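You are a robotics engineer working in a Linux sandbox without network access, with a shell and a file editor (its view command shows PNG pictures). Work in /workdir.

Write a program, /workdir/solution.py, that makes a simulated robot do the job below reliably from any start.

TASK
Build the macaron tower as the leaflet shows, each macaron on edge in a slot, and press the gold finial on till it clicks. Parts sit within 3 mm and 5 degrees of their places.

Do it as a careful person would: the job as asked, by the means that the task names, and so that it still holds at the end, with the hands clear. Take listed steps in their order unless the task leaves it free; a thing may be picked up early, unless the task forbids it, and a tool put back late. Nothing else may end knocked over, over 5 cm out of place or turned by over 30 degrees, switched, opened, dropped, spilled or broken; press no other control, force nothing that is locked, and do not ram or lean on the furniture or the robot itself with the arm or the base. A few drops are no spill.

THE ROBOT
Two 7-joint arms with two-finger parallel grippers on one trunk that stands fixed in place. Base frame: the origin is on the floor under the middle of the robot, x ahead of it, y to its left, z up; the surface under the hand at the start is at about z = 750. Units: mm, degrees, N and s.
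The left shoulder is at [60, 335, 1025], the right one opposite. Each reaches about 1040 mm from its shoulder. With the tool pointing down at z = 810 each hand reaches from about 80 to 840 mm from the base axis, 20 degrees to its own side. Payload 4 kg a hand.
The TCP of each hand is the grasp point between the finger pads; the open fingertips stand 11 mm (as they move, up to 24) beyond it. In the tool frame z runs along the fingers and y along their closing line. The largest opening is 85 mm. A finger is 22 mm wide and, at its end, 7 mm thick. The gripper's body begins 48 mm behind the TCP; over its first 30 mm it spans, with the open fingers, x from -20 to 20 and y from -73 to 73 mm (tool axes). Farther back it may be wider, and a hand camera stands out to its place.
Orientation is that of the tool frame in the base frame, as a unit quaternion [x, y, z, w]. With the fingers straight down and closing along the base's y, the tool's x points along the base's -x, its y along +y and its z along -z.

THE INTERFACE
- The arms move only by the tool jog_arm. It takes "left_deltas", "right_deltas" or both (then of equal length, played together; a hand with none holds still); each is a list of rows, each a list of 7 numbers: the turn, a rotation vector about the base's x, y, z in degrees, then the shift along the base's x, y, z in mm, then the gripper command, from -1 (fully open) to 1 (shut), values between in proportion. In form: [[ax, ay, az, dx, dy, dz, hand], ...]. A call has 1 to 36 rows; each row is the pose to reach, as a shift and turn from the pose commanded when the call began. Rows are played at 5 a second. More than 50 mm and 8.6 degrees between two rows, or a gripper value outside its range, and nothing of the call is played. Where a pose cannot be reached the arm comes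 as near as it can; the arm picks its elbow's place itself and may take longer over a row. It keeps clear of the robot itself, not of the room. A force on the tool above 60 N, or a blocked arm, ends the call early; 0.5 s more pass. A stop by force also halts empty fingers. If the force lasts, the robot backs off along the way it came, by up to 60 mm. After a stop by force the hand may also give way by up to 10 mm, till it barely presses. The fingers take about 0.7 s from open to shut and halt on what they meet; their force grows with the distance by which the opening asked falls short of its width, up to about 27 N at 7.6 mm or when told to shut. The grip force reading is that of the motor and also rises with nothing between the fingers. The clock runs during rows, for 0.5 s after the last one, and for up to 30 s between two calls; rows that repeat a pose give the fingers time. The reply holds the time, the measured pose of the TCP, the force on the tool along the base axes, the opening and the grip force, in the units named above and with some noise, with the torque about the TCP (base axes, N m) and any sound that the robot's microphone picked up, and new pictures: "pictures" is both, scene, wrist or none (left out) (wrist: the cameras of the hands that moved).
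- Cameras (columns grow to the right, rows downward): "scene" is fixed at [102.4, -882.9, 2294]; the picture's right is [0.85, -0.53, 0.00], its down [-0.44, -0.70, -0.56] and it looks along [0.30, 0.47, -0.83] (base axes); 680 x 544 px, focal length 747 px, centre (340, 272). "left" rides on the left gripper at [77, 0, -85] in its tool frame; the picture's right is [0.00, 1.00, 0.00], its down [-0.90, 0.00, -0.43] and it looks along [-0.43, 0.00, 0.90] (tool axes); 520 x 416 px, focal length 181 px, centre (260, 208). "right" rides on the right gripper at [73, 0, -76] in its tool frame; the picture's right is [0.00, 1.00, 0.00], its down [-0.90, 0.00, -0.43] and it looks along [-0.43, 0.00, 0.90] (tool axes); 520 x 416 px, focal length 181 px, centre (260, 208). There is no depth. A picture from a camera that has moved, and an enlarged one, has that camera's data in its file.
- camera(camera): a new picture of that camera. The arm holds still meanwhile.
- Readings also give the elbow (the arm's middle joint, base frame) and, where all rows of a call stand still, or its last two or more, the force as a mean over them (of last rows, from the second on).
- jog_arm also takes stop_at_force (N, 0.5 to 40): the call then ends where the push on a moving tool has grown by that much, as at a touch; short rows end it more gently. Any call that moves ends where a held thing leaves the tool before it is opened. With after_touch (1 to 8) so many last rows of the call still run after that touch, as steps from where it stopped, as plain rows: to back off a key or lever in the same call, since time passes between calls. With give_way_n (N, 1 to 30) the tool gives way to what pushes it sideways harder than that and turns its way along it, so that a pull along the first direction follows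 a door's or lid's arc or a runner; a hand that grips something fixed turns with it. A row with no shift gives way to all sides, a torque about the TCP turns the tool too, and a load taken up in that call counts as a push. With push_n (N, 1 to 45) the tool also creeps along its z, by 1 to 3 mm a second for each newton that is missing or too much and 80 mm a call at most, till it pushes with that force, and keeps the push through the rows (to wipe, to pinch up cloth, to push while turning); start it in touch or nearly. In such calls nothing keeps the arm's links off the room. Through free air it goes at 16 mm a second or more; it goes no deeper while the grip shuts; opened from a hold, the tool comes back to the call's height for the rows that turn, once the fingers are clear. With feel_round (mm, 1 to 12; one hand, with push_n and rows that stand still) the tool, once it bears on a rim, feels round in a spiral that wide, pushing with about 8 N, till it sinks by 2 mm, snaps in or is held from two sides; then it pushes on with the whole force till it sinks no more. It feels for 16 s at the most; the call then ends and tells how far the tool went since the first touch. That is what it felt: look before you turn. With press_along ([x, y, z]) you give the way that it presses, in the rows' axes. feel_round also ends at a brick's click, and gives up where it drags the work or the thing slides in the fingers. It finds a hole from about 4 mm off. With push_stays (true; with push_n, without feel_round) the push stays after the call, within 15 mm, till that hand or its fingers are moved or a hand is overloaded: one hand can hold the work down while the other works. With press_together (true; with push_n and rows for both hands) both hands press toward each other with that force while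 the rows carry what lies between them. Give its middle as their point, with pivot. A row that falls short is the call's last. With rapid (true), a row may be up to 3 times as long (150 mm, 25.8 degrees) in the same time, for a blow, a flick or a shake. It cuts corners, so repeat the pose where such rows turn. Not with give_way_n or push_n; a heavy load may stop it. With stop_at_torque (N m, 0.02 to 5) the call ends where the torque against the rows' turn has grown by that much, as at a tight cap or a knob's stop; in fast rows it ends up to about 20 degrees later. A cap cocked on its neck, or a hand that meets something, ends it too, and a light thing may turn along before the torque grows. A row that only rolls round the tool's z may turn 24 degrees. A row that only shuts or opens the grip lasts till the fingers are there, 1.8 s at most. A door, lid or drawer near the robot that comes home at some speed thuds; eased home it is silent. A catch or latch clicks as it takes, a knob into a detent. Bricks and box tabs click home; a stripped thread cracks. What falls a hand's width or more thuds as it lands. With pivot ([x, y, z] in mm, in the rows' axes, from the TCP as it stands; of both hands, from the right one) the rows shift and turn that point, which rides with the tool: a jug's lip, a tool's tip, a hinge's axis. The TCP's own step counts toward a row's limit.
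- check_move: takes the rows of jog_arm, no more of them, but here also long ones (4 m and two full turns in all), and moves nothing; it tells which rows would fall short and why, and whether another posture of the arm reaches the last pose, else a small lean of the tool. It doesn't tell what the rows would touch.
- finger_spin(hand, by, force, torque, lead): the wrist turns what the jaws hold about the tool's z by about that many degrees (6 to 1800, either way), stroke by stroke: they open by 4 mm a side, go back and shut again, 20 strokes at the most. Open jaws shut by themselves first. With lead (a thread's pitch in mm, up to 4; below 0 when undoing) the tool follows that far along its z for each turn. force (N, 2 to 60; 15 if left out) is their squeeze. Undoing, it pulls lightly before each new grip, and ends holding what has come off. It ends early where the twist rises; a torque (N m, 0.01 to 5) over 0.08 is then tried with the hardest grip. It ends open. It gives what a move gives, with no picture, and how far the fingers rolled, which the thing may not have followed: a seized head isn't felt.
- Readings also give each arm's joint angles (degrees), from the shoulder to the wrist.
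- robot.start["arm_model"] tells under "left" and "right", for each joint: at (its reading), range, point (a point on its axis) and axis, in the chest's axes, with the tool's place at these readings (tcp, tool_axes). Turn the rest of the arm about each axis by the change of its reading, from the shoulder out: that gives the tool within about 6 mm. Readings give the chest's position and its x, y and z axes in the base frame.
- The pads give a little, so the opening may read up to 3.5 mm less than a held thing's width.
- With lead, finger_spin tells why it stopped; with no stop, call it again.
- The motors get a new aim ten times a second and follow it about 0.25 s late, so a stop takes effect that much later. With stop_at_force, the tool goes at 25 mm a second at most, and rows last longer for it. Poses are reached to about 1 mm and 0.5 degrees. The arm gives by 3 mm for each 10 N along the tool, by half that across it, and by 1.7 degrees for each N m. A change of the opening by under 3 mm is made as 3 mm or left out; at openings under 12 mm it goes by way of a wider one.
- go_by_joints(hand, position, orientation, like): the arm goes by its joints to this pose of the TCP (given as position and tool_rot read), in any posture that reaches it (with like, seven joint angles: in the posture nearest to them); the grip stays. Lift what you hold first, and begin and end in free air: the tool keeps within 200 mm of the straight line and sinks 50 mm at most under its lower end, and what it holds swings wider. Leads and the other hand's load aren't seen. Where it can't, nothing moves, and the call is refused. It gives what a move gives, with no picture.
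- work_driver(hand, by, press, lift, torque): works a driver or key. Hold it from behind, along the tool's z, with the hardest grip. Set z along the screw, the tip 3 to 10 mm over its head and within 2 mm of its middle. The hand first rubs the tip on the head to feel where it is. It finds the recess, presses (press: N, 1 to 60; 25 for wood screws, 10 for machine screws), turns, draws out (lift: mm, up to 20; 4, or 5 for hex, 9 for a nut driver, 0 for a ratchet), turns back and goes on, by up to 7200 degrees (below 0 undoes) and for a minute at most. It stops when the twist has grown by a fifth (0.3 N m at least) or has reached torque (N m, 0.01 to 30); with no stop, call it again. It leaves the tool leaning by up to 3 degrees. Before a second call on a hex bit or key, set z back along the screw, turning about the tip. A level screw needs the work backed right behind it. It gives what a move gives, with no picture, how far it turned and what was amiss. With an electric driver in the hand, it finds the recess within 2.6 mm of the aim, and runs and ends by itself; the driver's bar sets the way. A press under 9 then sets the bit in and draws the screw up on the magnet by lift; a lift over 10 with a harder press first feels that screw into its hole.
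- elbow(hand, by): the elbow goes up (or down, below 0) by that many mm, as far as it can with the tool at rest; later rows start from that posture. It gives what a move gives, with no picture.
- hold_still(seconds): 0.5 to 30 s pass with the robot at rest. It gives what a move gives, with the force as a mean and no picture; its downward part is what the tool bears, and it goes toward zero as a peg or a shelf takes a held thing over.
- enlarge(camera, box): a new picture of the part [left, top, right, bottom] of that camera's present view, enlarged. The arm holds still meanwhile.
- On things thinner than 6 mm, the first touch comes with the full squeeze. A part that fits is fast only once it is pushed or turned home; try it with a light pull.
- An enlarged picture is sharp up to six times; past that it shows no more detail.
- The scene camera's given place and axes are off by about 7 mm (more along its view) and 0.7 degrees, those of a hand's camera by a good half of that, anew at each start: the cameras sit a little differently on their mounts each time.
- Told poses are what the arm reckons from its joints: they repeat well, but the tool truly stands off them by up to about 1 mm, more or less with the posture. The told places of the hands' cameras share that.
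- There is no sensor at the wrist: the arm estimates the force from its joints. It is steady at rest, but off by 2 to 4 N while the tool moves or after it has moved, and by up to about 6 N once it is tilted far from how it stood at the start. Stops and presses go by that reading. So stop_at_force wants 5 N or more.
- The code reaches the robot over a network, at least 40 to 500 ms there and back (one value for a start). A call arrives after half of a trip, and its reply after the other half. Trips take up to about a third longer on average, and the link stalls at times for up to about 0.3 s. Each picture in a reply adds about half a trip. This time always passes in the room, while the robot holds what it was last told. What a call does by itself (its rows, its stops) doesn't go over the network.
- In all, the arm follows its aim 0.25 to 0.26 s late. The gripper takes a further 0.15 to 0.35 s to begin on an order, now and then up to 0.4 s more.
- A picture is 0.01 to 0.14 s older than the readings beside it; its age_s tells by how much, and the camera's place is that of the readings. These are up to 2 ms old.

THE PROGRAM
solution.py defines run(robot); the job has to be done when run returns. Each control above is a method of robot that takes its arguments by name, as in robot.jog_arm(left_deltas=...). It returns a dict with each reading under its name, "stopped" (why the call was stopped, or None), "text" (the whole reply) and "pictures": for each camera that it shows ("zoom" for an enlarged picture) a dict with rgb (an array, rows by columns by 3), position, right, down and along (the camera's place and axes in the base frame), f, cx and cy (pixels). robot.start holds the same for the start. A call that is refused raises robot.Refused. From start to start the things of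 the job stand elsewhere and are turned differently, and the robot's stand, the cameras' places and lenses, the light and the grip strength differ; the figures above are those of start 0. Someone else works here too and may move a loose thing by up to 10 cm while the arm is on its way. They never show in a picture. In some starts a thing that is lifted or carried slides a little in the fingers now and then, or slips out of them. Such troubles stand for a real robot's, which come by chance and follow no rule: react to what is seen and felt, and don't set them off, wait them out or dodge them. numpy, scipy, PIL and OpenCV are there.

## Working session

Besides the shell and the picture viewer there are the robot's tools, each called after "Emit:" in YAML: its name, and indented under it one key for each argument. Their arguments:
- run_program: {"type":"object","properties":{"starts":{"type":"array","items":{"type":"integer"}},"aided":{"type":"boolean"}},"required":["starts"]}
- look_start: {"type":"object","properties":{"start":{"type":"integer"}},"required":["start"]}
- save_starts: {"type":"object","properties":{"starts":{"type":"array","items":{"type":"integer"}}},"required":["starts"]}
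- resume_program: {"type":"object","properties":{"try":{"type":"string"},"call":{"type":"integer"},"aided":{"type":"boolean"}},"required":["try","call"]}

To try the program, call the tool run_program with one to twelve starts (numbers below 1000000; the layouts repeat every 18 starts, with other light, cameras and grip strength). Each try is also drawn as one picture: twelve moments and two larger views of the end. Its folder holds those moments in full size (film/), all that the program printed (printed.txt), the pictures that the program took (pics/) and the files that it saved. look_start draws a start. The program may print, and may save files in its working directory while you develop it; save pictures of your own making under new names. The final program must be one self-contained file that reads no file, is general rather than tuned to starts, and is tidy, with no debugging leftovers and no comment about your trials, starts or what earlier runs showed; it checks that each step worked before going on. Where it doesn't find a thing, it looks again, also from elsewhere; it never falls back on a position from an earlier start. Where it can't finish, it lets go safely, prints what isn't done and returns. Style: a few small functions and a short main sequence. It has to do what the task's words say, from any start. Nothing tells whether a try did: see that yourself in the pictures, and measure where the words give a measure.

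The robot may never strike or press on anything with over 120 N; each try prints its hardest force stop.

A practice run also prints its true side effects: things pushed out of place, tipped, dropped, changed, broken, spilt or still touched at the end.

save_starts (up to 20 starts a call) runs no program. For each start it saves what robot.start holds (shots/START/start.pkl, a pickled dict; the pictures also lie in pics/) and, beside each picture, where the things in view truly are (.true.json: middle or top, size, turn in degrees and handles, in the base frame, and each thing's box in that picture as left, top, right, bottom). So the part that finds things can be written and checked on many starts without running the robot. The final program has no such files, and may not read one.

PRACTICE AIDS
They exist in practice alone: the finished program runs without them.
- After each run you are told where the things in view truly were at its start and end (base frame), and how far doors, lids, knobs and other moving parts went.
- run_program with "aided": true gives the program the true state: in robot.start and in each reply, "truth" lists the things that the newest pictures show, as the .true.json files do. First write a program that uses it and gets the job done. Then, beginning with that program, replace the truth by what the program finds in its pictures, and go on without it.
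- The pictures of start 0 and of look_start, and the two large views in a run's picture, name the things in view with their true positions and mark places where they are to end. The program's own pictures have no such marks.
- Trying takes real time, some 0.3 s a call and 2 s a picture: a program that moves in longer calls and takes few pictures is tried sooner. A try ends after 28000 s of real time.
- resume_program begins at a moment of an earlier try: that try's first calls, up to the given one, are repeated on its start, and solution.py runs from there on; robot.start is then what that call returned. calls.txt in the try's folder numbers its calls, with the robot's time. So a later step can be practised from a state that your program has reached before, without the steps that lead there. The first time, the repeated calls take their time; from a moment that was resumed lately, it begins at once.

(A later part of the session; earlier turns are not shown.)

```bash
cd /workdir && wc -l src/*; cat src/f_job.py
```

```text
   84 src/a_geometry.py
   93 src/b_parts.py
  222 src/c_seeing.py
  223 src/d_arm.py
  154 src/e_plan.py
  521 src/f_job.py
 1297 total
# ---------------------------------------------------------------- finding the parts

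# x, y toward the arm's own side, heading
LOOKOUTS = [(540, 100, -90), (540, 370, -90), (600, -20, 0), (640, 330, 0), (430, 200, -140)]
# heading, tilt, lean, the base's place in the tool frame
CALIBRATION = [(-100, 15, 12, (45, 0, 160)), (100, 15, 12, (45, 0, 160)), (0, 30, 0, (20, 0, 160)),
               (0, 5, 0, (45, 90, 190)), (0, 5, 0, (45, -90, 190)), (0, 5, 0, (35, 0, 95))]


class Job:
    """What is known of the table."""

    def __init__(self, robot):
        self.arms = [Arm(robot, "left"), Arm(robot, "right")]
        self.refusal = robot.Refused
        self.tower, self.loose, self.racks = [], [], []
        self.taken = []  # the parts as they stood when they were picked up
        self.resets, self.finished = 0, False

    def top_plate(self):
        return [part for part in self.tower if part.kind.slots][-1]

    def skew(self):
        """How far the top plate is turned out of line with the base."""
        return twist(self.tower[0].pose[:3, 0], self.top_plate().pose[:3, 0], Z)

    def part_in(self, seat):
        """The part of the tower that sits in this seat of the top plate, or None."""
        place = (self.top_plate().pose @ seat)[:3, 3]
        return next((part for part in self.tower if np.linalg.norm(part.pose[:3, 3] - place) < 9), None)

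    def to_do(self):
        """The kinds of the parts that the tower still lacks, in the leaflet's order."""
        kinds = list(LEAFLET)
        for part in self.tower:
            kinds.remove(part.kind)
        return kinds

    def relief(self, without=None):
        racked = [part.pose for part in self.loose + self.taken if part.kind in MACARONS
                  and abs(part.pose[2, 2]) < .1 and abs(part.pose[2, 3] - TABLE - RACK - SEAT) < 3]
        slots = [shift(pose[:3, 3] - (SEAT - 2) * Z) @ turn(Z, twist(Y, pose[:3, 2], Z)) for pose in racked]
        return Relief(self.tower + [part for part in self.loose if part is not without], self.racks, slots)

    def safe_height(self):
        return max([TABLE + 70] + [part.bodies()[-1][:, 2].max() for part in self.tower]) + 115

    def missing(self, kind):
        return self.to_do().count(kind) > sum(part.kind is kind for part in self.loose)

    def park(self, arm):
        pose = pointing(arm.mirror * PARKED, 0)
        if np.linalg.norm(offset(arm.pose, pose)) > 10:
            arm.travel(pose, self.safe_height())

    def go(self, arm, pose):
        self.park(next(other for other in self.arms if other is not arm))
        pose = arm.within_reach(pose)
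        arm.raise_elbow()
        for stop in plan_carry(arm, pose, self.relief(), self.safe_height()) if arm.held else []:
            if not (arm.is_at(stop) or arm.carry(stop)):
                break
        if not arm.is_at(pose):
            arm.travel(pose, self.safe_height())


def find_plate(arm, wide, kind, height, leeway=1, heading=0, aslant=False):
    guess = Part(kind, shift(likeliest_ring(wide, kind, height)) @ turn(Z, heading))
    part, share = locate([arm.look_at(guess)], spun(guess), (10, 10, leeway, .1, .1, 15), aslant)
    return part if share > .55 else None


def floor_under(job, kind, view, point):
    """How high above the table a part stands that shows at this point: on the tower, in a rack, or not at all."""
    for plate in [part for part in job.tower if part.kind.slots][::-1]:
        if np.linalg.norm(view.behind(point, plate.pose[2, 3] + 15)[:2] - plate.pose[:2, 3]) < plate.kind.ring - 5:
            return plate.pose[2, 3] - TABLE
    inside = [cv2.pointPolygonTest(np.float32(rack[:, :2]), tuple(point[:2]), True) for rack in job.racks]
    return RACK if max(inside, default=-np.inf) > (-15 if kind in MACARONS else 3) else 0


def guesses_at(job, view, colour, point, aslant):
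    """The ways in which a part may be resting that shows as a blob of this colour; with aslant, also upside down."""
    guesses = []
    for kind in {kind for kind in job.to_do() if kind.colour == colour}:
        for tilt, height in kind.stances[:3 if aslant else 2]:
            height += floor_under(job, kind, view, point)
            for heading in range(0, 180 if kind in MACARONS else 360, 45) if tilt % 180 else [0]:
                guesses.append(Part(kind, resting(kind, (tilt, height), view.behind(point, TABLE + height), heading)))
    return guesses


def identify(views, guesses, aslant):
    part, share = locate(views, guesses, AT_REST, aslant)
    return part if share > .5 and stands_out(views[0], part) else None


def take_stock(job, arm, aslant):
    """Adds what the arm's camera shows to the loose parts."""
    def known():
        return np.array([part.grip_point() for part in job.tower + job.loose])
    wide = arm.look()
    job.racks += find_racks(wide)
    for kind in (LARGE, SMALL):
        part = job.missing(kind) and find_plate(arm, wide, kind, TABLE + kind.stances[0][1] - kind.grip, aslant=aslant)
        if part:
            job.loose.append(part)
    for colour in ("purple", "teal", "white", "gold"):
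        for point in blobs(wide, colour)[:10]:
            pixels_apart = np.linalg.norm(wide.project(known()) - wide.project(point), axis=1)
            apart = pixels_apart * wide.depth(known()) / wide.focal
            if apart.min() > 20 and any(job.missing(kind) for kind in LEAFLET if kind.colour == colour):
                guesses = guesses_at(job, wide, colour, point, aslant)
                part = identify([arm.look_at(guesses[0])], guesses, aslant)
                if part and job.missing(part.kind) and np.linalg.norm(known() - part.grip_point(), axis=1).min() > 22:
                    job.loose.append(part)


def survey(job):
    """Finds the loose parts afresh. While some are missing, it searches from more lookouts and for tumbled ones."""
    job.loose, job.racks = [], []
    for lookouts, aslant in (LOOKOUTS[:2], False), (LOOKOUTS, True):
        for arm in job.arms:
            for x, y, heading in lookouts:
                if not aslant or any(job.missing(kind) for kind in LEAFLET):
                    job.go(arm, pointing(arm.mirror * [x, y, TABLE + 320], heading * arm.mirror[1]))
                    take_stock(job, arm, aslant)


def look_closer(job, part):
    """Corrects the pose of a loose part by two views, from as near as the hand can safely come."""
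    point, relief, views = part.grip_point(), job.relief(), []
    arm = job.arms[int(point[1] < 0)]
    lean = np.clip((np.linalg.norm((point - arm.shoulder)[:2]) - 600) / 6, 0, 40)
    for aside in np.copysign(90, point[1] - job.tower[0].pose[1, 3]) * np.array([0, 1, -1, -2]):
        pose = arm.within_reach(pointing([max(point[0] - 45, 300), point[1] + aside, point[2] + 100], 0, lean))
        too_low = max(30 - relief.headroom(pose, arm.gap), 0)
        if too_low < 200 and len(views) < 2:
            job.go(arm, shift(too_low * Z) @ pose)
            arm.look()
            views.append(arm.look_at(part))
    while views:
        found = identify(views, guesses_at(job, views[0], part.kind.colour, point, aslant=True), aslant=True)
        if found:
            part.kind, part.pose = found.kind, found.pose
            return
        views.pop()


def find_base(job, arm):
    """Takes the table's colour as grey, then finds the base."""
    for x, y, heading in LOOKOUTS:
        job.go(arm, pointing(arm.mirror * [x, y - 60, TABLE + 320], heading * arm.mirror[1]))
        arm.grey = np.ones(3, np.float32)
        wide = arm.look()
        pixels = wide.project(box((400, 850), (-400, 400), (TABLE, TABLE), 10))
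        columns, rows = np.int32(pixels[wide.sample("clear", pixels) > .5]).T
        arm.grey = np.median(wide.rgb[rows, columns], 0)
        base = find_plate(arm, arm.view(arm.picture), BASE, TABLE + BASE.stances[0][1] - BASE.grip, 20)
        if base:
            return base
    raise Trouble("the base is not to be seen")


def calibrate(job, arm):
    """Works out how the camera sits on the hand by looking at the base from several sides.
    Gives the base, with its x at the slot that faces the robot."""
    base, sights = find_base(job, arm), []
    middle = resting(BASE, BASE.stances[0], base.pose[:3, 3], 0)[:3, 3]
    bearing = twist(X, (middle - arm.shoulder) * [1, 1, 0], Z)
    for heading, tilt, lean, seen_at in CALIBRATION:
        attitude = turn(Z, bearing) @ turn(Y, -tilt) @ pointing([0, 0, 0], heading * arm.mirror[1], lean)
        job.go(arm, shift(middle) @ attitude @ shift(-np.array(seen_at)))
        found = find_plate(arm, arm.look(), BASE, middle[2], 20)
        if not found or np.linalg.norm(found.pose[:2, 3] - base.pose[:2, 3]) > 30:
            raise Trouble("the base is no longer where it was")
        view = arm.look_at(found)
        matched = match(view, BASE, found.pose, 2)
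        on_ring = [column[matched[0][:, 2] == 0] for column in matched]
        sights.append((view, view.pose, shift(middle) @ turn(Z, twist(X, found.pose[:3, 0], Z)), on_ring))

    def errors(by):
        for view, mount, _, _ in sights:
            view.pose = mount @ nudged(np.eye(4), by[:6])
        return np.concatenate([misses(view, shift(by[6:]) @ pose, matched) for view, _, pose, matched in sights])
    by = np.zeros(9)
    for tolerance in (10, 3, 1):
        by = solve(errors, by, (20, 20, 20, 3, 3, 3, 30, 30, .01), tolerance)
    if np.mean(abs(errors(by)) < 1.5) < .8:
        raise Trouble("the views of the base don't agree")
    arm.eye = arm.eye @ nudged(np.eye(4), by[:6])
    arm.look()
    guess = Part(BASE, shift(middle + by[6:]))
    base, _ = best_fit([arm.look_at(guess)], spun(guess), (1, 1, .1, .1, .1, 15))
    return Part(BASE, min(base.pose @ look_alikes(BASE), key=lambda pose: pose[0, 0]))


def seats_for(job, kind):
    """Where parts of this kind belong, in the top plate's frame. The tiers' first slots line up with the base's."""
    top = job.top_plate()
    if kind in MACARONS:
        return slot_frames(top.kind) @ shift(SEAT * Z) @ turn(X, 90)
    if kind.slots:
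        return [shift(STOREY * Z) @ turn(Z, -job.skew())]
    return [shift(HUB * Z)]


def free_seats(job, kind):
    return [seat for seat in seats_for(job, kind) if not job.part_in(seat)]


def check_seat(job, arm, kind, seat):
    """Adds a part to the tower if the arm's last picture shows it well set in this seat; tells whether it does."""
    goal = job.top_plate().pose @ seat
    found, share = best_fit([arm.look_at(Part(kind, goal))], spun(Part(kind, goal)), JUST_SET)
    tolerance = 13 if kind.colour == "gold" else 5  # gloss blurs an outline
    upright = dot(found.pose[:3, 2], goal[:3, 2]) > np.cos(np.radians(tolerance))
    clear = share > (.75 if kind.slots else .48)  # the ring of the plate below looks much like a tier's
    well_set = clear and upright and np.linalg.norm(found.grip_point() - apply(goal, kind.grip * Z)) < 5
    if well_set:
        job.tower.append(Part(kind, goal @ turn(Z, twist(goal[:3, 0], found.pose[:3, 0], Z) if kind.slots else 0)))
    return well_set


def review_tower(job):
    """Looks whether the next part has come to sit in its seat after all, and whether a macaron has left one."""
    middle = job.top_plate().pose[:3, 3]
    arm = job.arms[int(middle[1] < 0)]
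    job.go(arm, pointing(middle + 220 * Z, -90 * arm.mirror[1]))
    arm.look()
    for kind in job.to_do()[:1]:
        for seat in free_seats(job, kind):
            check_seat(job, arm, kind, seat)
    check_tower(job, arm)
    for seat in seats_for(job, PURPLE):
        part = job.part_in(seat)
        if part:
            job.tower.remove(part)
            check_seat(job, arm, part.kind, seat)


def check_tower(job, arm):
    """Measures the top plate anew and lets the rest of the tower follow it; tells whether it was where expected."""
    top, wide = job.top_plate(), arm.look()
    laden = replace(top.kind, slots=[part and part.kind for part in map(job.part_in, seats_for(job, PURPLE))])
    pose, share = fit([arm.look_at(top)], laden, top.pose, (3, 3, .3, .1, .1, 2))
    if share < .42:
        found = find_plate(arm, wide, laden, top.pose[2, 3], heading=twist(X, top.pose[:3, 0], Z))
        if not found:
            raise Trouble("the tower is not where it was")
        pose = found.pose
    moved, slid = pose @ inverse(top.pose), shift((pose - top.pose)[:3, 3])
    for level, part in enumerate(job.tower):
        part.pose = (moved if share < .42 or level >= job.tower.index(top) else slid) @ part.pose
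    return share >= .42


# ---------------------------------------------------------------- moving the parts

ASIDES = np.r_[[[0, 0, 0]], circle(2, 0, 4), circle(3.3, 0, 8)[1::2]]  # where to try when a part does not go in


def easiest(job, part, goals, relief, concession=0):
    return min((plan_move(arm, part, goals, relief, concession) for arm in job.arms), key=lambda plan: plan.cost)


def table_poses(kind, stance, spots):
    """For each spot and heading, the look-alike poses of a part at rest there."""
    headings = range(0, 360, 30) if stance[0] % 180 else [0]
    spins = look_alikes(kind)[::1 if kind.slots else 2]
    return np.array([resting(kind, stance, spot, heading) @ spins for spot in spots for heading in headings])


def stopovers(job, part):
    """Sets of poses in which to put a part down, the best first: in its handiest stance, or on the way to that."""
    kind, relief = part.kind, job.relief(without=part)
    spots = list(relief.free_spots(70 + kind.ring / 2))
    for spot in spots:
        yield np.vstack(table_poses(kind, kind.stances[0], [spot]))
    if not kind.slots:
        handiest = np.vstack(table_poses(kind, kind.stances[0], spots))
        options, onward = table_poses(kind, kind.stances[1], spots), handiest[::1 + len(handiest) // 400]
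        costs = np.array([easiest(job, Part(kind, poses[0]), onward, relief).cost for poses in options])
        yield np.vstack(options[costs <= costs.min() + 1.5])


def choose(job, kind, seats):
    """Shares the parts out among the seats and plans the easiest move; failing that, a move to a better spot."""
    relief, parts = job.relief(), [part for part in job.loose if part.kind is kind]
    in_the_way = [part for part in parts if np.linalg.norm((part.pose - job.tower[0].pose)[:2, 3]) < BASE.ring]
    parts = in_the_way or parts
    places = [job.top_plate().pose @ seat @ look_alikes(kind) for seat in seats]
    plans = [[easiest(job, part, goals, relief) for goals in places] for part in parts]
    costs = np.reshape([[min(plan.cost, 1e3) for plan in row] for row in plans], (len(parts), len(seats)))
    for row, seat in sorted(zip(*linear_sum_assignment(costs)), key=lambda pair: costs[pair]):
        if np.isfinite(plans[row][seat].cost):
            return replace(plans[row][seat], seat=seats[seat])
    heights = relief.heights
    for margin_spent, concession in (0, 0), (0, 1), (0, 4), (3, 0), (3, 4), (3, 9):
        relief.heights = heights - margin_spent
        for part in parts:
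            for goals in stopovers(job, part):
                plan = easiest(job, part, goals, relief, concession)
                if np.isfinite(plan.cost):
                    return plan
    raise Trouble(f"the {kind.name} is out of {'reach' if parts else 'sight'}")


def lower(arm, tool, force=8):
    """Feels its way down to a tool pose; gives how far above it the hand was stopped, infinite if the arm stalled."""
    touched = arm.jog(shift(17 * Z) @ tool, stop_at_force=9) or arm.jog(tool, step=2, stop_at_force=force)
    return arm.pose[2, 3] - tool[2, 3] if touched or arm.is_at(tool, 10) else np.inf


def lift(job, arm, part):
    """Lifts a part that the fingers have shut on; one that lies under a tier is drawn out first."""
    points = np.vstack(part.bodies())
    nearest = np.linalg.norm(points[:, :2] - job.tower[0].pose[:2, 3], axis=1).min()
    if any(other.pose[2, 3] > points[:, 2].max() and nearest < other.kind.ring + 4 for other in job.tower):
        outward = unit((part.grip_point() - job.tower[0].pose[:3, 3]) * [1, 1, 0])
        arm.jog(shift(10 * Z + (LARGE.ring + 10 - nearest) * outward) @ arm.pose, step=6)
    arm.jog(shift(45 * Z) @ arm.pose, step=12)


def pick(job, plan):
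    """Takes a part, and tells whether it did: one that is turned otherwise than thought is left for a new plan."""
    arm, part, kind = plan.arm, plan.part, plan.part.kind
    job.go(arm, shift(20 * Z) @ part.pose @ plan.grasp @ shift((-110 if kind.slots else -55) * Z))
    arm.fingers(plan.width + SLACK)
    arm.look()
    found, share = locate([arm.look_at(part)], spun(part), aslant=True)
    if share < .5:
        raise Trouble(f"the {kind.name} is not where it was")
    surprise, part.pose = offset(part.pose, found.pose), found.pose
    if np.linalg.norm(surprise[3:]) > 15:
        return False
    arm.jog(shift(40 * Z) @ part.pose @ plan.grasp)
    if lower(arm, part.pose @ plan.grasp) > 2.5:
        arm.balked.append(part.pose @ plan.grasp)
        raise Trouble(f"the fingers did not get to the {kind.name}")
    if not arm.grip(kind, plan.width):
        arm.fingers(plan.width + SLACK)
        raise Trouble(f"the fingers missed the {kind.name}")
    job.loose.remove(part)
    job.taken.append(part)
    arm.held = Part(kind, inverse(arm.pose) @ part.pose)
    lift(job, arm, part)
    arm.check_grip()
    return True


def let_go(arm):
    arm.held = None
    arm.fingers(arm.gap + SLACK - 2)
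    arm.jog(shift(45 * Z) @ arm.pose, step=12)


def put_on_table(job, arm):
    """Sets the held part down at a free spot: in a stance that suits it, or else as it hangs in the fingers."""
    kind, relief = arm.held.kind, job.relief()
    for goals in stopovers(job, arm.held):
        index = plan_delivery(arm, goals, relief)
        if index is not None:
            goal = goals[index]
            break
    else:
        hanging = Part(kind, pointing(goals[0, :3, 3], 0) @ arm.held.pose)
        goal = shift((TABLE - np.vstack(hanging.bodies())[:, 2].min()) * Z) @ hanging.pose
    job.go(arm, shift(60 * Z) @ goal @ inverse(arm.held.pose))
    if not arm.check_grip():
        return put_on_table(job, arm)
    if np.isinf(lower(arm, goal @ inverse(arm.held.pose))):
        raise Trouble(f"the {kind.name} did not get down to the table")
    let_go(arm)
    job.loose.append(Part(kind, goal))


def tower_outlook(job, tool, kind):
    """A pose, turned like this one, from which the camera sees the top plate past a held part."""
    pose = frame(tool[:3, :3], job.top_plate().pose[:3, 3]) @ shift([-125, 0, -180] if kind.slots else [-45, 0, -150])
    return raised(pose, tool[2, 3] + 50)


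def press_home(job):
    """Presses the finial down with the shut fingertips until it clicks."""
    top = apply(job.top_plate().pose, (HUB + FINIAL.grip + FINIAL.width / 2) * Z)
    tools = [pointing(top, heading, lean) @ shift([min(lean, 9), 0, -finger_tip(0)])
             for heading in range(-90, 91, 15) for lean in (0, 10, 20, 30, 40)]
    arm, tool = min(((arm, tool) for arm in job.arms for tool in tools), key=lambda pair: effort(*pair))
    job.go(arm, shift(35 * Z) @ tool)
    arm.fingers(0)
    if abs(lower(arm, shift(-8 * Z) @ tool) - 9) > 6:
        raise Trouble("the finial is not where it was")
    for force in (18, 26, 34, 42):
        if not any(arm.clicked for arm in job.arms):
            arm.stay(8, push_n=force, press_along=[0, 0, -1])
    arm.jog(shift(45 * Z) @ arm.pose)
    if not any(arm.clicked for arm in job.arms):
        raise Trouble("the finial did not click")
    job.finished = True


def straighten(job, arm):
    """Turns the top tier back into line, with the macaron that is held in one of its slots as a handle."""
    top, angle = job.top_plate(), np.clip(-job.skew(), -12, 12)
    play = np.degrees(np.copysign(PLAY, angle) / top.kind.slot_radius)
    too_far, in_line = top.pose @ turn(Z, [angle + play, angle]) @ inverse(top.pose)
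    for tool in too_far @ arm.pose, in_line @ arm.pose:
        arm.jog(tool, step=1)
    for part in job.tower[job.tower.index(top):]:
        part.pose = in_line @ part.pose


def put_on_tower(job, arm, seat):
    """Sets the held part into a seat; tells whether the arm could do so the way it holds the part."""
    kind = arm.held.kind
    index = plan_delivery(arm, job.top_plate().pose @ seat @ look_alikes(kind), job.relief())
    if index is None:
        return False
    def tool():
        return job.top_plate().pose @ seat @ look_alikes(kind)[index] @ inverse(arm.held.pose)
    job.go(arm, tower_outlook(job, tool(), kind))
    if not (check_tower(job, arm) and arm.check_grip()):
        return put_on_tower(job, arm, seat)
    arm.jog(arm.within_reach(shift((50 if kind in MACARONS else 28) * Z) @ tool()))
    for aside in ASIDES:
        arm.jog(shift(28 * Z) @ tool())
        if not arm.check_grip():
            return put_on_tower(job, arm, seat)
        if arm.in_doubt:
            return False
        spare = np.clip(1.5 - job.relief().headroom(tool(), arm.gap), 1, kind.drop + 2) if kind.drop else -.5
        went_in = lower(arm, shift(aside + spare * Z) @ tool(), 8 if kind in MACARONS else 14) < 3
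        if went_in and (kind is not FINIAL or arm.check_grip()):  # its ball may turn and let it slide past the peg
            if kind in MACARONS and abs(job.skew()) > 2.5:
                straighten(job, arm)
            outlook = tower_outlook(job, arm.pose, PURPLE)
            let_go(arm)
            arm.jog(arm.within_reach(shift(30 * Z) @ outlook))
            arm.look()
            if not check_seat(job, arm, kind, seat) or kind in MACARONS and not check_tower(job, arm):
                raise Trouble(f"the {kind.name} is not in its place")
            return True
        arm.jog(shift(20 * Z) @ arm.pose)
    return False


def add_part(job, kind):
    """Fills a free seat with a part of this kind, if need be by way of the table and a new grip."""
    seats = free_seats(job, kind)
    for _ in range(5):
        plan = choose(job, kind, seats)
        if pick(job, plan):
            if plan.seat is not None and put_on_tower(job, plan.arm, plan.seat):
                return
            put_on_table(job, plan.arm)
    raise Trouble(f"the {kind.name} does not go in")


def next_step(job):
    last = job.tower[-1].kind
    if abs(job.skew()) > 3.3 and job.resets < 4 and last not in [COLUMN, FINIAL, *job.to_do()]:
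        job.loose.append(job.tower.pop())  # a tier that sits askew, or else its last macaron, is set once more
        job.resets += 1
    if job.to_do():
        add_part(job, job.to_do()[0])
    else:
        press_home(job)


def empty_hands(job):
    for arm in job.arms:
        if arm.held:
            put_on_table(job, arm)
        elif arm.squeeze > IDLE and arm.opening:
            let_go(arm)


def start_afresh(job):
    """Puts down what the hands hold and looks at everything again."""
    empty_hands(job)
    review_tower(job)
    survey(job)
    for part in job.loose:
        if part.kind in job.to_do()[:1] and not part.kind.slots:
            look_closer(job, part)


def persist(job, step, *arguments):
    """Does a step, and after a mishap does it over."""
    for attempt in range(7):
        try:
            if attempt and step is next_step:
                start_afresh(job)
            return step(job, *arguments)
        except (Trouble, job.refusal) as trouble:
            print(f"Trying again: {trouble}.")
            reason = trouble
    raise Trouble(reason)


def run(robot):
    job = Job(robot)
    try:
        for arm in job.arms:
            job.tower = [persist(job, calibrate, arm)]
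        persist(job, survey)
        while not job.finished:
            persist(job, next_step)
        print("The tower is built.")
    except Trouble as trouble:
        left = [f"set the {kind.name}" for kind in job.to_do()] + ["press the finial home"]
        print(f"Stopped: {trouble}. Not done: {', '.join(left)}.")
    try:
        persist(job, empty_hands)
        for arm in job.arms:
            persist(job, Job.park, arm)
    except Trouble as trouble:
        print(f"The hands are not clear: {trouble}.")
```

```bash
cd /workdir && ls shots | head -3; f=$(ls shots/*/pics/*scene*.true.json | head -1); head -c 1500 $f; echo; cat src/b_parts.py; tail -5 runs/080_start978/calls.txt; cat dev/build.sh; cat dev/hooks.py | head -80
```

```text
0
1
10
{"time_s": 0.0, "things": [{"name": "tower base", "centre": [640.0, -13.0, 773.0], "size": [194.0, 194.0, 47.0], "yaw": -80.0, "tilt": 0, "foot_top_z": [750.0, 797.0], "box": [306, 255, 381, 304]}, {"name": "tower column", "centre": [435.0, 233.0, 776.0], "size": [26.0, 26.0, 53.0], "yaw": -134.0, "tilt": 0, "foot_top_z": [750.0, 803.0], "box": [216, 233, 228, 252]}, {"name": "large tier", "centre": [768.0, 252.0, 768.0], "size": [162.0, 162.0, 37.0], "yaw": -90.0, "tilt": 0, "foot_top_z": [750.0, 787.0], "box": [300, 166, 361, 213]}, {"name": "tower column", "centre": [521.0, -397.0, 776.0], "size": [26.0, 26.0, 53.0], "yaw": -154.0, "tilt": 0, "foot_top_z": [750.0, 803.0], "box": [383, 416, 396, 434]}, {"name": "small tier", "centre": [753.0, -338.0, 768.0], "size": [132.0, 132.0, 37.0], "yaw": -76.0, "tilt": 0, "foot_top_z": [750.0, 787.0], "box": [429, 332, 487, 384]}, {"name": "purple macaron", "centre": [559.0, 274.0, 780.0], "size": [40.0, 40.0, 26.0], "yaw": 3.0, "tilt": 90, "foot_top_z": [760.0, 800.0], "box": [249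, 201, 266, 217]}, {"name": "purple macaron", "centre": [483.0, -258.0, 780.0], "size": [40.0, 40.0, 26.0], "yaw": 11.0, "tilt": 90, "foot_top_z": [760.0, 800.0], "box": [331, 372, 350, 391]}, {"name": "purple macaron", "centre": [639.0, 162.0, 780.0], "size": [40.0, 40.0, 26.0], "yaw": 3.0, "tilt": 90, "foot_top_z": [760.0, 800.0], "box": [297, 217, 310, 232]}, {"name": "purple macaron", "centre": [545.0, -187.0, 780.0], "size": [40.0, 40.0, 26.0], "yaw": 
# ---------------------------------------------------------------- the parts

HUB, PEG, STOREY = 20, 13, 64  # over a plate's face: its hub, the peg on that, and the next plate
SEAT, THICKNESS = 20, 26  # a macaron's radius and thickness
PLAY = 2  # how far it can shift to either side in a slot
RACK, WALL = 10, 16  # the height of a rack's floor, and of a slot's side walls
SLOT_WALLS = [((-14, 14), (15, 18.5), (0, WALL)), ((-14, 14), (-15, -18.5), (0, WALL)),
              ((18, 21), (-14, 14), (0, 12)), ((-18, -21), (-14, 14), (0, 12))]


@dataclass(eq=False)
class Kind:
    name: str
    colour: str
    solids: list  # convex pieces about the part's z
    grip: float  # where on that axis the fingers take it
    width: float  # its diameter there
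    stances: list  # ways to rest on the table, the handiest first: (tilt of its axis, height of its grip point)
    length: float = 0  # from end to end
    drop: float = 0  # how far it may fall into its place
    slots: tuple = ()  # plates only: what each slot holds, their distance from the middle, and the gold ring's radius
    slot_radius: float = 0
    ring: float = 0


@dataclass(eq=False)
class Part:
    kind: Kind
    pose: np.ndarray

    def bodies(self):
        return [apply(self.pose, body) for body in self.kind.solids]

    def grip_point(self):
        return apply(self.pose, self.kind.grip * Z)


def macaron(colour):
    shell = [(20.4, 3), (20.4, 5.5), (19.8, 8), (17.7, 10.5), (12, 12.7), (5, 13.5)]
    body = solid(*shell, *[(radius, -height) for radius, height in shell])
    return Kind(f"{colour} macaron", colour, [body], 0, 40.8, [(90, SEAT), (0, THICKNESS / 2)], THICKNESS, drop=4)


def plate(name, foot, slots, slot_radius, ring):
    """A plate's origin is the middle of its face, and its x points at a slot."""
    solids = [solid((ring + 1.5, -4), (ring + 1.5, 0)), solid((15, 0), (15, HUB)), solid((7.5, HUB), (7.5, HUB + PEG))]
    return Kind(name, "ring", solids, HUB + PEG, 15, [(0, foot + HUB + PEG)],
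                slots=(None,) * slots, slot_radius=slot_radius, ring=ring)


PURPLE, TEAL, WHITE = MACARONS = [macaron(colour) for colour in ("purple", "teal", "white")]
BASE = plate("base", 14.2, 5, 70, 95.5)
LARGE = plate("large tier", 4.2, 4, 54, 79.5)
SMALL = plate("small tier", 4.2, 3, 40, 64.4)
COLUMN = Kind("column", "gold", [solid((12.4, 0), (12.4, 40)), solid((7.3, 40), (7.3, 51), (5.8, 53))],
              26, 26, [(0, 26), (90, 13), (180, 27)], 53)
BALL = solid(*[(15.5 * np.cos(angle), 42.5 + 15.5 * np.sin(angle)) for angle in np.linspace(-1.5, 1.5, 15)])
FINIAL = Kind("finial", "gold", [solid((12.5, 0), (12.5, 18.5), (11.5, 19.5)), solid((7, 19.5), (6.5, 30)), BALL],
              42.5, 31, [(0, 42.5), (86, 15.5), (180, 15.5)], 58)
LEAFLET = [BASE] + [PURPLE] * 5 + [COLUMN, LARGE] + [TEAL] * 4 + [COLUMN, SMALL] + [WHITE] * 3 + [FINIAL]


def slot_frames(kind):
    return turn(Z, np.linspace(0, 360, len(kind.slots), endpoint=False)) @ shift(kind.slot_radius * X)


def resting(kind, stance, spot, heading):
    """The pose of a part at rest in this stance, with its grip point over a spot on the table."""
    tilt, height = stance
    return shift(np.r_[spot[:2], TABLE + height]) @ turn(Z, heading) @ turn(Y, tilt) @ shift(-kind.grip * Z)


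def look_alikes(kind):
    """The turns after which a part looks the same."""
    spins = turn(Z, np.linspace(0, 360, len(kind.slots) or 72, endpoint=False))
    return np.r_[spins, spins @ turn(X, 180)] if kind in MACARONS else spins


def finger_tip(gap):
    """How far the fingertips stand beyond the TCP."""
    return 24 - 13 * max(0, (gap - 15) / 70) ** 2


def hand_boxes(gap, opened):
    """Boxes in the tool frame that the hand fills between two openings; the first six are the fingers'."""
    tip, near, far = finger_tip(gap), gap / 2, opened / 2
    finger = [(11, far + 7.5, tip - 12, tip), (11.5, far + 14, tip - 38, tip - 12), (20, far + 34, -75, tip - 38)]
    boxes = [((-x, x), (side * near, side * y), (z0, z1)) for x, y, z0, z1 in finger for side in (1, -1)]
    body, camera = ((-62, 45), (-60, 60), (-130, -62)), ((50, 108), (-25, 25), (-130, -68))
    wrist = (-52, 90), (-55, 55), (-200, -130)
    return boxes + [body, camera, wrist]


1183 1549.2 s jog_arm
1184 1550.6 s jog_arm
1185 1552.1 s jog_arm
1186 1555.1 s go_by_joints
1187 1556.2 s jog_arm
#!/bin/bash
cd /workdir; cat src/[a-z]_*.py > solution.py
if [ "$1" != final ]; then cat dev/hooks.py $@ >> solution.py; fi
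python3 -c "import ast;ast.parse(open('solution.py').read())" && wc -l solution.py


# ======== practice hooks ========
import sys as _sys, time as _time, pickle as _pickle, traceback as _tb, os as _os
np.set_printoptions(suppress=True,precision=1,linewidth=220)
_S={'n':0,'t':0,'truth':[],'robot':None,'fits':[],'pic':None}
def _log(*a):
    with open('log.txt','a') as f: print(f"{_S['t']:.0f}s #{_S['n']}",*a,file=f)
def _true(kind,p):
    T=[t for t in _S['truth'] if kind.name in t['name']]
    return min(T,key=lambda t:np.linalg.norm(np.array(t['centre'])-p)) if T else None
def _mid(kind,pose):
    z={'base':9.4,'large tier':14.4,'small tier':14.4,'column':26.5,'finial':29}.get(kind.name,0); return apply(pose,z*Z)
def _cmp(kind,pose):
    p=_mid(kind,pose); t=_true(kind,p); ax=pose[:3,2]
    s=f"{kind.name} {p} tilt {np.degrees(np.arccos(min(1,ax[2]))):.1f} az {np.degrees(np.arctan2(ax[1],ax[0])):.0f}"+(f" yaw {np.degrees(np.arctan2(pose[1,0],pose[0,0])):.1f}" if kind.slots else '')
    if t:
        s+=f" | err {p-t['centre']} tyaw {t['yaw']} ttilt {t['tilt']}"
        if kind.slots: m=360/len(kind.slots); s+=f" dyaw {(np.degrees(np.arctan2(pose[1,0],pose[0,0]))-t['yaw']+90+m/2)%m-m/2:.1f}"
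    return s
class _Robot:
    def __init__(s,r): s._r=r; s.start=r.start; s.Refused=r.Refused
    def __getattr__(s,name):
        def call(**k):
            _S['n']+=1
            try: r=getattr(s._r,name)(**k)
            except s.Refused as e: _log('REFUSED',name,e,{a:np.round(b) for a,b in k.items() if a in('position','like')}); raise
            _S['t']=r.get('t',_S['t'])
            if name in('camera','enlarge'):
                if name=='camera': _S['truth']=list(r.get('truth',[]))
                else: _S['truth']=_S['truth']+list(r.get('truth',[]))
            else:
                side=k.get('hand') or ('left' if 'left_deltas' in k else 'right')
                if name=='hold_still': return r
                extra={a:v for a,v in r.items() if not a.startswith(('left','right','chest')) and a not in('t','text','truth','pictures','stopped')}
                _log('   ',name[:3],side[0],np.array(r[side+'_position']),'F',r[side+'_wrist_force'],'gap',r[side+'_finger_gap'],r[side+'_grip_force'],'q',np.round(r[side+'_joint angles']).astype(int),'elb',int(r[side+'_elbow'][1]),k.get('stop_at_force',''),r['stopped'] or '',extra or '',[l for l in r['text'].split('\n') if any(w in l for w in('click','thud','sound','crack'))] or '')
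            return r
        return call
_view=Arm.view
def _view2(self,picture,masked=True):
    v=_view(self,picture,masked); v.src=dict(picture={k:x for k,x in picture.items() if k!='rgb'},eye=self.eye,grey=self.grey,tool=self.pose,gap=self.gap,side=self.side,n=_S['n'],held=self.held and (self.held.kind.name,self.held.pose),masked=masked); return v
Arm.view=_view2
_look=Arm.look
def _look2(self):
    v=_look(self); _S['fits'].append(dict(who='wide',caller=_sys._getframe(1).f_code.co_name,truth=list(_S['truth']),**v.src)); return v
Arm.look=_look2
_fit=fit
def fit(views,kind,pose,spreads,axes=np.eye(4)):
    view=views[0]; out=_fit(views,kind,pose,spreads,axes); who=_sys._getframe(1).f_code.co_name
    if who not in('best_fit','<listcomp>'):
        d=offset(inverse(axes)@pose@shift(kind.grip*Z),inverse(axes)@out[0]@shift(kind.grip*Z))
        _log('FIT',who,f'{out[1]:.2f}',len(match(view,kind,out[0],2)[0]),'d',d,_cmp(kind,out[0]))
        _S['fits'].append(dict(who=who,kind=kind.name,guess=pose,pose=out[0],share=out[1],spreads=spreads,axes=axes,true=_true(kind,_mid(kind,out[0])),**view.src))
    return out
_best_fit=best_fit
def best_fit(views,guesses,spreads):
    view=views[0]; part,share=_best_fit(views,guesses,spreads); _log('SEAT' if _sys._getframe(1).f_code.co_name=='check_seat' else 'SEE' if len(views)==1 else 'SEE2',f'{share:.2f}',len(match(view,part.kind,part.pose,2)[0]),_cmp(part.kind,part.pose))
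    _S['fits'].append(dict(who='see',kind=part.kind.name,guess=guesses[0].pose,pose=part.pose,share=share,spreads=spreads,axes=np.eye(4),true=_true(part.kind,_mid(part.kind,part.pose)),**view.src)); return part,share
def _wrap(name,show):
    f=globals()[name]
    def g(*a,**k):
        t=_time.process_time(); r=f(*a,**k); _log(name.upper(),show(r,*a),f'cpu {_time.process_time()-t:.1f}'); return r
    globals()[name]=g
def _tool(T): return f"lean {np.degrees(np.arccos(min(1,-T[2,2]))):.0f} camz {T[2,0]:.2f} head {np.degrees(np.arctan2(T[1,0],T[0,0])):.0f}"
_wrap('choose',lambda p,job,kind,seats:f"{kind.name} {p.arm.side} cost {p.cost:.2f} seat {p.seat is not None} mid {p.grasp[2,3]:.0f} at {p.part.grip_point()} {_tool(p.part.pose@p.grasp)} width {p.width} depth {finger_tip(p.width)-(inverse(p.grasp)@np.r_[0,0,kind.grip,1])[2]:.1f}")
_wrap('plan_delivery',lambda i,arm,goals,relief:None if i is None else _tool(goals[i]@inverse(arm.held.pose)))
_wrap('plan_carry',lambda r,arm,pose,relief,c:f"{arm.held.kind.name[:6]} from {arm.pose[2,3]:.0f} "+f"{arm.pose[:2,3]} in {(r[0]-arm.pose)[:2,3]} "+(f"low {r[1][2,3]:.0f} {r[2][2,3]:.0f} stops {len(r)-1} turn {np.linalg.norm(offset(r[1],r[2])[3:]):.0f}" if len(r)>1 else 'HIGH')+f' safe {c:.0f}')
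_wrap('calibrate',lambda b,job,arm:f"{offset(np.eye(4),arm.eye)} {_cmp(BASE,b.pose)}")
_wrap('survey',lambda r,job:f"missing {[k.name for k in set(LEAFLET) if job.missing(k)]}")
_wrap('lower',lambda r,arm,tool,*a:f"short {r:.1f} off {offset(tool,arm.pose)}")
_solve=solve
def solve(errors,guess,spreads,tol):
    r=_solve(errors,guess,spreads,tol)
    if len(guess)==9 and tol==1: e=abs(errors(r)); _log('CALFIT',np.mean(e<1.5).round(2),np.mean(e<.5).round(2),len(e))
    return r
_init=Trouble.__init__
def _tinit(self,*a): _log('TROUBLE',*a); _init(self,*a)
Trouble.__init__=_tinit
_run=run
def run(robot):
```

```bash
cd /workdir && cat src/a_geometry.py src/c_seeing.py
```

```text
"""Builds the macaron tower, guided by the hand cameras. Units: mm, degrees, N. Poses are 4 x 4 matrices."""
from dataclasses import dataclass, replace

import cv2
import numpy as np
from scipy.ndimage import map_coordinates, maximum_filter
from scipy.optimize import linear_sum_assignment
from scipy.spatial.transform import Rotation

X, Y, Z = np.eye(3)
TABLE = 750.0
AREA = (220, 1010), (-660, 660)  # where on the table to look for parts


class Trouble(Exception):
    """A step did not come off."""


# ---------------------------------------------------------------- geometry

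def unit(v):
    return v / (np.linalg.norm(v, axis=-1, keepdims=True) + 1e-9)


def dot(a, b):
    return np.sum(a * b, axis=-1)


def twist(a, b, axis):
    """The angle from a to b about the axis."""
    return np.degrees(np.arctan2(dot(np.cross(a, b), axis), dot(a, b)))


def frame(axes=np.eye(3), origin=np.zeros(3)):
    pose = np.zeros(np.broadcast_shapes(np.shape(axes)[:-2], np.shape(origin)[:-1]) + (4, 4))
    pose[..., :3, :3], pose[..., :3, 3], pose[..., 3, 3] = axes, origin, 1
    return pose


def shift(by):
    return frame(origin=by)


def turn(axis, degrees):
    return frame(Rotation.from_rotvec(np.multiply.outer(degrees, axis), degrees=True).as_matrix())


def nudged(pose, by):
    """The pose shifted by by[:3] and turned about its own origin by by[3:], both along the outer axes."""
    return frame(Rotation.from_rotvec(by[3:], degrees=True).as_matrix() @ pose[:3, :3], pose[:3, 3] + by[:3])


def offset(start, end):
    """The nudge that takes one pose to the other."""
    return np.r_[end[:3, 3] - start[:3, 3], Rotation.from_matrix(end[:3, :3] @ start[:3, :3].T).as_rotvec(degrees=True)]


def raised(pose, height):
    return shift(max(height - pose[2, 3], 0) * Z) @ pose


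def apply(pose, points):
    return points @ pose[:3, :3].T + pose[:3, 3]


def circle(radius, height, count=48):
    angles = np.linspace(0, 2 * np.pi, count, endpoint=False)
    return np.c_[radius * np.cos(angles), radius * np.sin(angles), np.full(count, height)]


def solid(*profile):
    """Points on a convex body of revolution, from its (radius, height) profile."""
    return np.vstack([circle(radius, height) for radius, height in profile])


def box(xs, ys, zs, spacing=np.inf):
    """A grid of points that fills a box; by default its corners."""
    ticks = [np.linspace(a, b, 2 + int(abs(b - a) / spacing)) for a, b in (xs, ys, zs)]
    return np.stack(np.meshgrid(*ticks), -1).reshape(-1, 3)


inverse = np.linalg.inv


# ---------------------------------------------------------------- seeing

# A fit's leeway along and about the axes: of the tool for a held part, else of the robot's base.
AT_REST, TUMBLED = (10, 10, .1, .1, .1, 15), (10, 10, 15, 20, 20, 20)
JUST_SET, IN_HAND, BY_THE_PEG = (2, 2, 1, 3, 3, 4), (3, .3, 3, 1, 8, 1), (3, .3, 3, 3, 8, 10)


def ramp(value, low, high):
    return np.clip((value - low) / (high - low), 0, 1)


def yellowness(warm, green):
    return ramp(green - .06 * warm, .015, .05)


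# How much a pixel looks like each thing, by its brightness and its red-blue and green-magenta tints (table: 1, 0, 0).
LOOKS = {
    "purple": lambda light, warm, green: ramp(-green, .08, .28) * ramp(-warm, -.1, .05),
    "teal": lambda light, warm, green: ramp(-warm, .1, .4) * ramp(green, .05, .15),
    "white": lambda light, warm, green: (ramp(warm * light, .04, .085) * ramp(-warm, -.36, -.22)
                                         * ramp(-abs(green), -.09, -.05)),
    "gold": lambda light, warm, green: ramp(warm * np.sqrt(light), .1, .4) * yellowness(warm, green),
    "gilt": lambda light, warm, green: (ramp(warm * np.sqrt(light), .1, .5)
                                        * (.6 + .4 * np.maximum(yellowness(warm, green), ramp(warm, .68, .85)))),
    "wood": lambda light, warm, green: ramp(warm, .2, .4) * ramp(-abs(green - .03), -.11, -.05),
    "ring": lambda light, warm, green: ramp(warm, 0, .6),
    "wall": lambda light, warm, green: 4 * np.log(light),
}


class View:
    """A hand camera's picture. The mount's error and the table's colour are taken out; hidden bodies are masked."""

    def __init__(self, picture, eye, grey, hidden):
        axes = Rotation.from_matrix(np.c_[picture["right"], picture["down"], picture["along"]]).as_matrix()
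        self.pose = frame(axes, picture["position"]) @ eye
        self.focal, self.centre = picture["f"], np.array([picture["cx"], picture["cy"]])
        self.rgb = cv2.GaussianBlur(np.float32(picture["rgb"]), (0, 0), 1) / grey
        self.maps = {"clear": np.ones(self.rgb.shape[:2], np.float32)}
        for body in hidden:
            cv2.fillConvexPoly(self.maps["clear"], cv2.convexHull(np.int32(self.project(body))), 0)

    def depth(self, points):
        return np.maximum((points - self.pose[:3, 3]) @ self.pose[:3, 2], 5)

    def project(self, points):
        sideways = (points - self.pose[:3, 3]) @ self.pose[:3, :2]
        return self.centre + self.focal * sideways / self.depth(points)[..., None]

    def behind(self, point, height):
        """Where the line of sight through a point comes to this height."""
        camera = self.pose[:3, 3]
        return camera + (point - camera) * (height - camera[2]) / (point[2] - camera[2])

    def sample(self, name, pixels):
        if name not in self.maps:
            red, green, blue = np.moveaxis(self.rgb, -1, 0)
            light = (red + green + blue) / 3 + .05
            self.maps[name] = LOOKS[name](light, (red - blue) / light, (green - (red + blue) / 2) / light)
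        return map_coordinates(self.maps[name], [pixels[..., 1] - .5, pixels[..., 0] - .5], order=1)


def silhouette(view, kind, pose):
    """Points and tangents along a part's outline as this view sees it, in the part's frame."""
    shadows = [np.float32(view.project(apply(pose, body))) for body in kind.solids]
    hulls = [cv2.convexHull(shadow, returnPoints=False)[:, 0] for shadow in shadows]
    found = []
    for body, shadow, hull in zip(kind.solids, shadows, hulls):
        loop = np.r_[hull, hull[0]]
        run = np.r_[0, np.cumsum(np.linalg.norm(np.diff(shadow[loop], axis=0), axis=1))]
        stops = np.arange(0, run[-1], 2 * view.focal / view.depth(pose[:3, 3]))
        points, ahead = (np.stack([np.interp(stops + d, run, c) for c in body[loop].T], 1) for d in (0, .1))
        for point, next_point, pixel in zip(points, ahead, view.project(apply(pose, points))):
            if all(s is shadow or cv2.pointPolygonTest(s[h], tuple(pixel), True) < -3 for s, h in zip(shadows, hulls)):
                found.append((point, unit(next_point - point)))
    return np.array(found).reshape(-1, 2, 3).transpose(1, 0, 2)


def lines(view, kind, pose):
    """What shows where a part is: (look, pattern across the line, its half width, points, tangents) for each line."""
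    if kind.slots:
        ring = circle(kind.ring, 0, 160)
        found = [("ring", "ridge", 2.6, ring, unit(np.cross(Z, ring)))]
        crests = np.vstack([np.linspace((-9, y, WALL), (9, y, WALL), 6) for y in (-16.3, 16.3)])
        filling = np.array([(-7, 0, 38.7), (0, 0, 40), (7, 0, 38.7)])
        for slot, held in zip(slot_frames(kind), kind.slots):
            *sign, points = (held.colour, "groove", 4, filling) if held else ("wall", "ridge", 1.6, crests)
            found.append((*sign, apply(slot, points), np.tile(slot[:3, 0], (len(points), 1))))
        return found
    look = "gilt" if kind.colour == "gold" else kind.colour  # at its outline, gold takes on the tints around it
    found = [(look, "edge", .8, *silhouette(view, kind, pose))]
    if kind in MACARONS:
        filling = circle(20, 0, 72)
        facing = dot(unit(filling), unit(apply(inverse(pose), view.pose[:3, 3]) - filling)) > .35
        found.append((kind.colour, "groove", 4, filling[facing], unit(np.cross(Z, filling[facing]))))
    return found


def match(view, kind, pose, reach):
    """Searches across the part's lines. Gives their points, the pixels found, the normals (mm a pixel) and the hits."""
    found, steps = [], np.linspace(-reach, reach, 41)
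    for look, pattern, half, points, tangents in lines(view, kind, pose):
        pixels = view.project(apply(pose, points))
        normals = unit(view.project(apply(pose, points + tangents)) - pixels) @ [[0, -1], [1, 0]]
        scale = view.focal / view.depth(apply(pose, points))[:, None]
        def across(name, by):
            return view.sample(name, pixels[:, None] + ((steps + by) * scale)[..., None] * normals[:, None])
        before, middle, after = across(look, -half), across(look, 0), across(look, half)
        response = {"edge": before - after, "ridge": middle - np.maximum(before, after),
                    "groove": np.minimum(before, after) - middle}[pattern]
        best = np.argmax(response * (1 - .4 * (steps / reach) ** 2), 1)
        peak = response[np.arange(len(best)), best]
        weight = np.maximum(response - .5 * peak[:, None], 1e-9) * (abs(steps - steps[best, None]) < half + .3)
        pixels = pixels + (weight @ steps / weight.sum(1))[:, None] * scale * normals
        seen = across("clear", 0)[:, 10:31].min(1) > .5
        found.append([column[seen] for column in (points, pixels, normals / scale, peak > .12)])
    return [np.concatenate(column) for column in zip(*found)]


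def misses(view, pose, matched):
    """How far the lines' points lie off what was found, in mm."""
    points, pixels, normals, hits = matched
    return dot(view.project(apply(pose, points)) - pixels, normals)[hits]


def agreement(views, kind, pose):
    """The share of the part's lines that the pictures bear out."""
    def share(view):
        matched = match(view, kind, pose, 2)
        return np.sum(abs(misses(view, pose, matched)) < .8) / max(len(matched[0]), 30)
    return np.mean([share(view) for view in views])


def solve(errors, guess, spreads, tolerance):
    """A robust Gauss-Newton step on parameters that are expected within these spreads of zero."""
    error = errors(guess)
    slopes = np.stack([(errors(guess + .01 * e) - error) / .01 for e in np.eye(len(guess))], 1)
    prior, step = 1 / np.square(spreads), np.zeros(len(guess))
    for _ in range(8):
        weighted = slopes.T / (1 + ((error + slopes @ step) / tolerance) ** 2)
        step = -np.linalg.solve(weighted @ slopes + np.diag(prior), weighted @ error + prior * guess)
    return guess + step


def fit(views, kind, pose, spreads, axes=np.eye(4)):
    """Fits a part near this pose; spreads is its leeway along and about the axes. Gives the pose and its agreement."""
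    def posed(by):
        return axes @ nudged(inverse(axes) @ pose @ shift(kind.grip * Z), by) @ shift(-kind.grip * Z)
    by = np.zeros(6)
    for reach in (9, 7, 5, 3, 2):
        matches = [(view, match(view, kind, posed(by), reach)) for view in views]
        by = solve(lambda b: np.hstack([misses(view, posed(b), matched) for view, matched in matches]),
                   by, spreads, reach / 5)
    return posed(by), agreement(views, kind, posed(by))


def from_above(view, look, height, cell=2):
    """A look as a map of the level plane at this height, with the places of its cells."""
    places = np.stack(np.meshgrid(*[np.arange(*span, cell) for span in AREA], [height], indexing="ij"), -1)[:, :, 0]
    pixels = view.project(places)
    return np.float32(view.sample(look, pixels) * view.sample("clear", pixels)), places


def blobs(view, colour):
    """Places where something of this colour and about a macaron's size may be, the likeliest first."""
    chart, places = from_above(view, colour, TABLE + 28)
    chart = cv2.GaussianBlur(chart, (0, 0), 4.5) - cv2.GaussianBlur(chart, (0, 0), 14)
    peaks = (chart == maximum_filter(chart, 17)) & (chart > .2)
    return places[peaks][np.argsort(-chart[peaks])]


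def find_racks(view):
    """The outlines of the wooden racks, or of as much of them as is in view."""
    (wood, places), (gold, _) = (from_above(view, look, TABLE + RACK) for look in ("wood", "gold"))
    chart = np.uint8((wood > .5) & (maximum_filter(gold, 5) < .7))  # the rim of a gold part looks like wood
    contours, _ = cv2.findContours(chart, cv2.RETR_EXTERNAL, cv2.CHAIN_APPROX_SIMPLE)
    hulls = [cv2.convexHull(contour)[:, 0] for contour in contours]
    return [places[hull[:, 1], hull[:, 0]] for hull in hulls if cv2.contourArea(hull) > 1200]


def stands_out(view, part):
    """Whether the part is in full view and its colour ends at its outline."""
    outline = view.project(apply(part.pose, silhouette(view, part.kind, part.pose)[0]))
    inside, outside = (view.sample(part.kind.colour, outline + by * (outline - outline.mean(0))) for by in (-.4, .3))
    return view.sample("clear", outline).mean() > .9 and np.mean(inside - outside) > .4


def likeliest_ring(view, kind, height):
    chart, places = from_above(view, "ring", height)
    ridges = np.minimum(cv2.morphologyEx(chart, cv2.MORPH_TOPHAT, np.ones((5, 5))), .15)
    radii = 2 * np.hypot(*np.mgrid[-56:57, -56:57])
    pattern = np.exp(-((radii - kind.ring) / 3) ** 2) - .5 * np.exp(-((abs(radii - kind.ring) - 8) / 3) ** 2)
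    votes = cv2.filter2D(ridges, -1, np.float32(pattern), borderType=cv2.BORDER_CONSTANT)
    return places[np.unravel_index(votes.argmax(), votes.shape)]


def best_fit(views, guesses, spreads):
    """Fits each guessed part and gives the one that agrees best, with its share."""
    fits = [(guess.kind, *fit(views, guess.kind, guess.pose, spreads)) for guess in guesses]
    kind, pose, share = max(fits, key=lambda found: found[2])
    return Part(kind, pose), share


def spun(part):
    """Guesses for a part: a plate's ring fits at any turn, so its slots are looked for all round."""
    steps = 18 // len(part.kind.slots) if part.kind.slots else 0
    return [Part(part.kind, part.pose @ turn(Z, 10 * step)) for step in sorted(range(-steps, steps + 1), key=abs)]


def locate(views, guesses, leeway=AT_REST, aslant=False):
    """The best fit of a part at rest; or, where that is poor and aslant is set, of one that lies on something."""
    part, share = best_fit(views, guesses, leeway)
    if aslant and share < (.75 if part.kind.slots else .6):
        tumbled, better = best_fit(views, guesses, TUMBLED)
        in_view = all(view.sample("clear", view.project(tumbled.bodies()[0])).mean() > .75 for view in views)
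        at_hand = TABLE + 8 < tumbled.grip_point()[2] < TABLE + 220
        other_plate = tumbled.kind.slots and tumbled.pose[2, 2] > np.cos(np.radians(3))  # fits too, at another height
        if better > max(share + .15, .6) and at_hand and in_view and not other_plate:
            return tumbled, better
    return part, share
```

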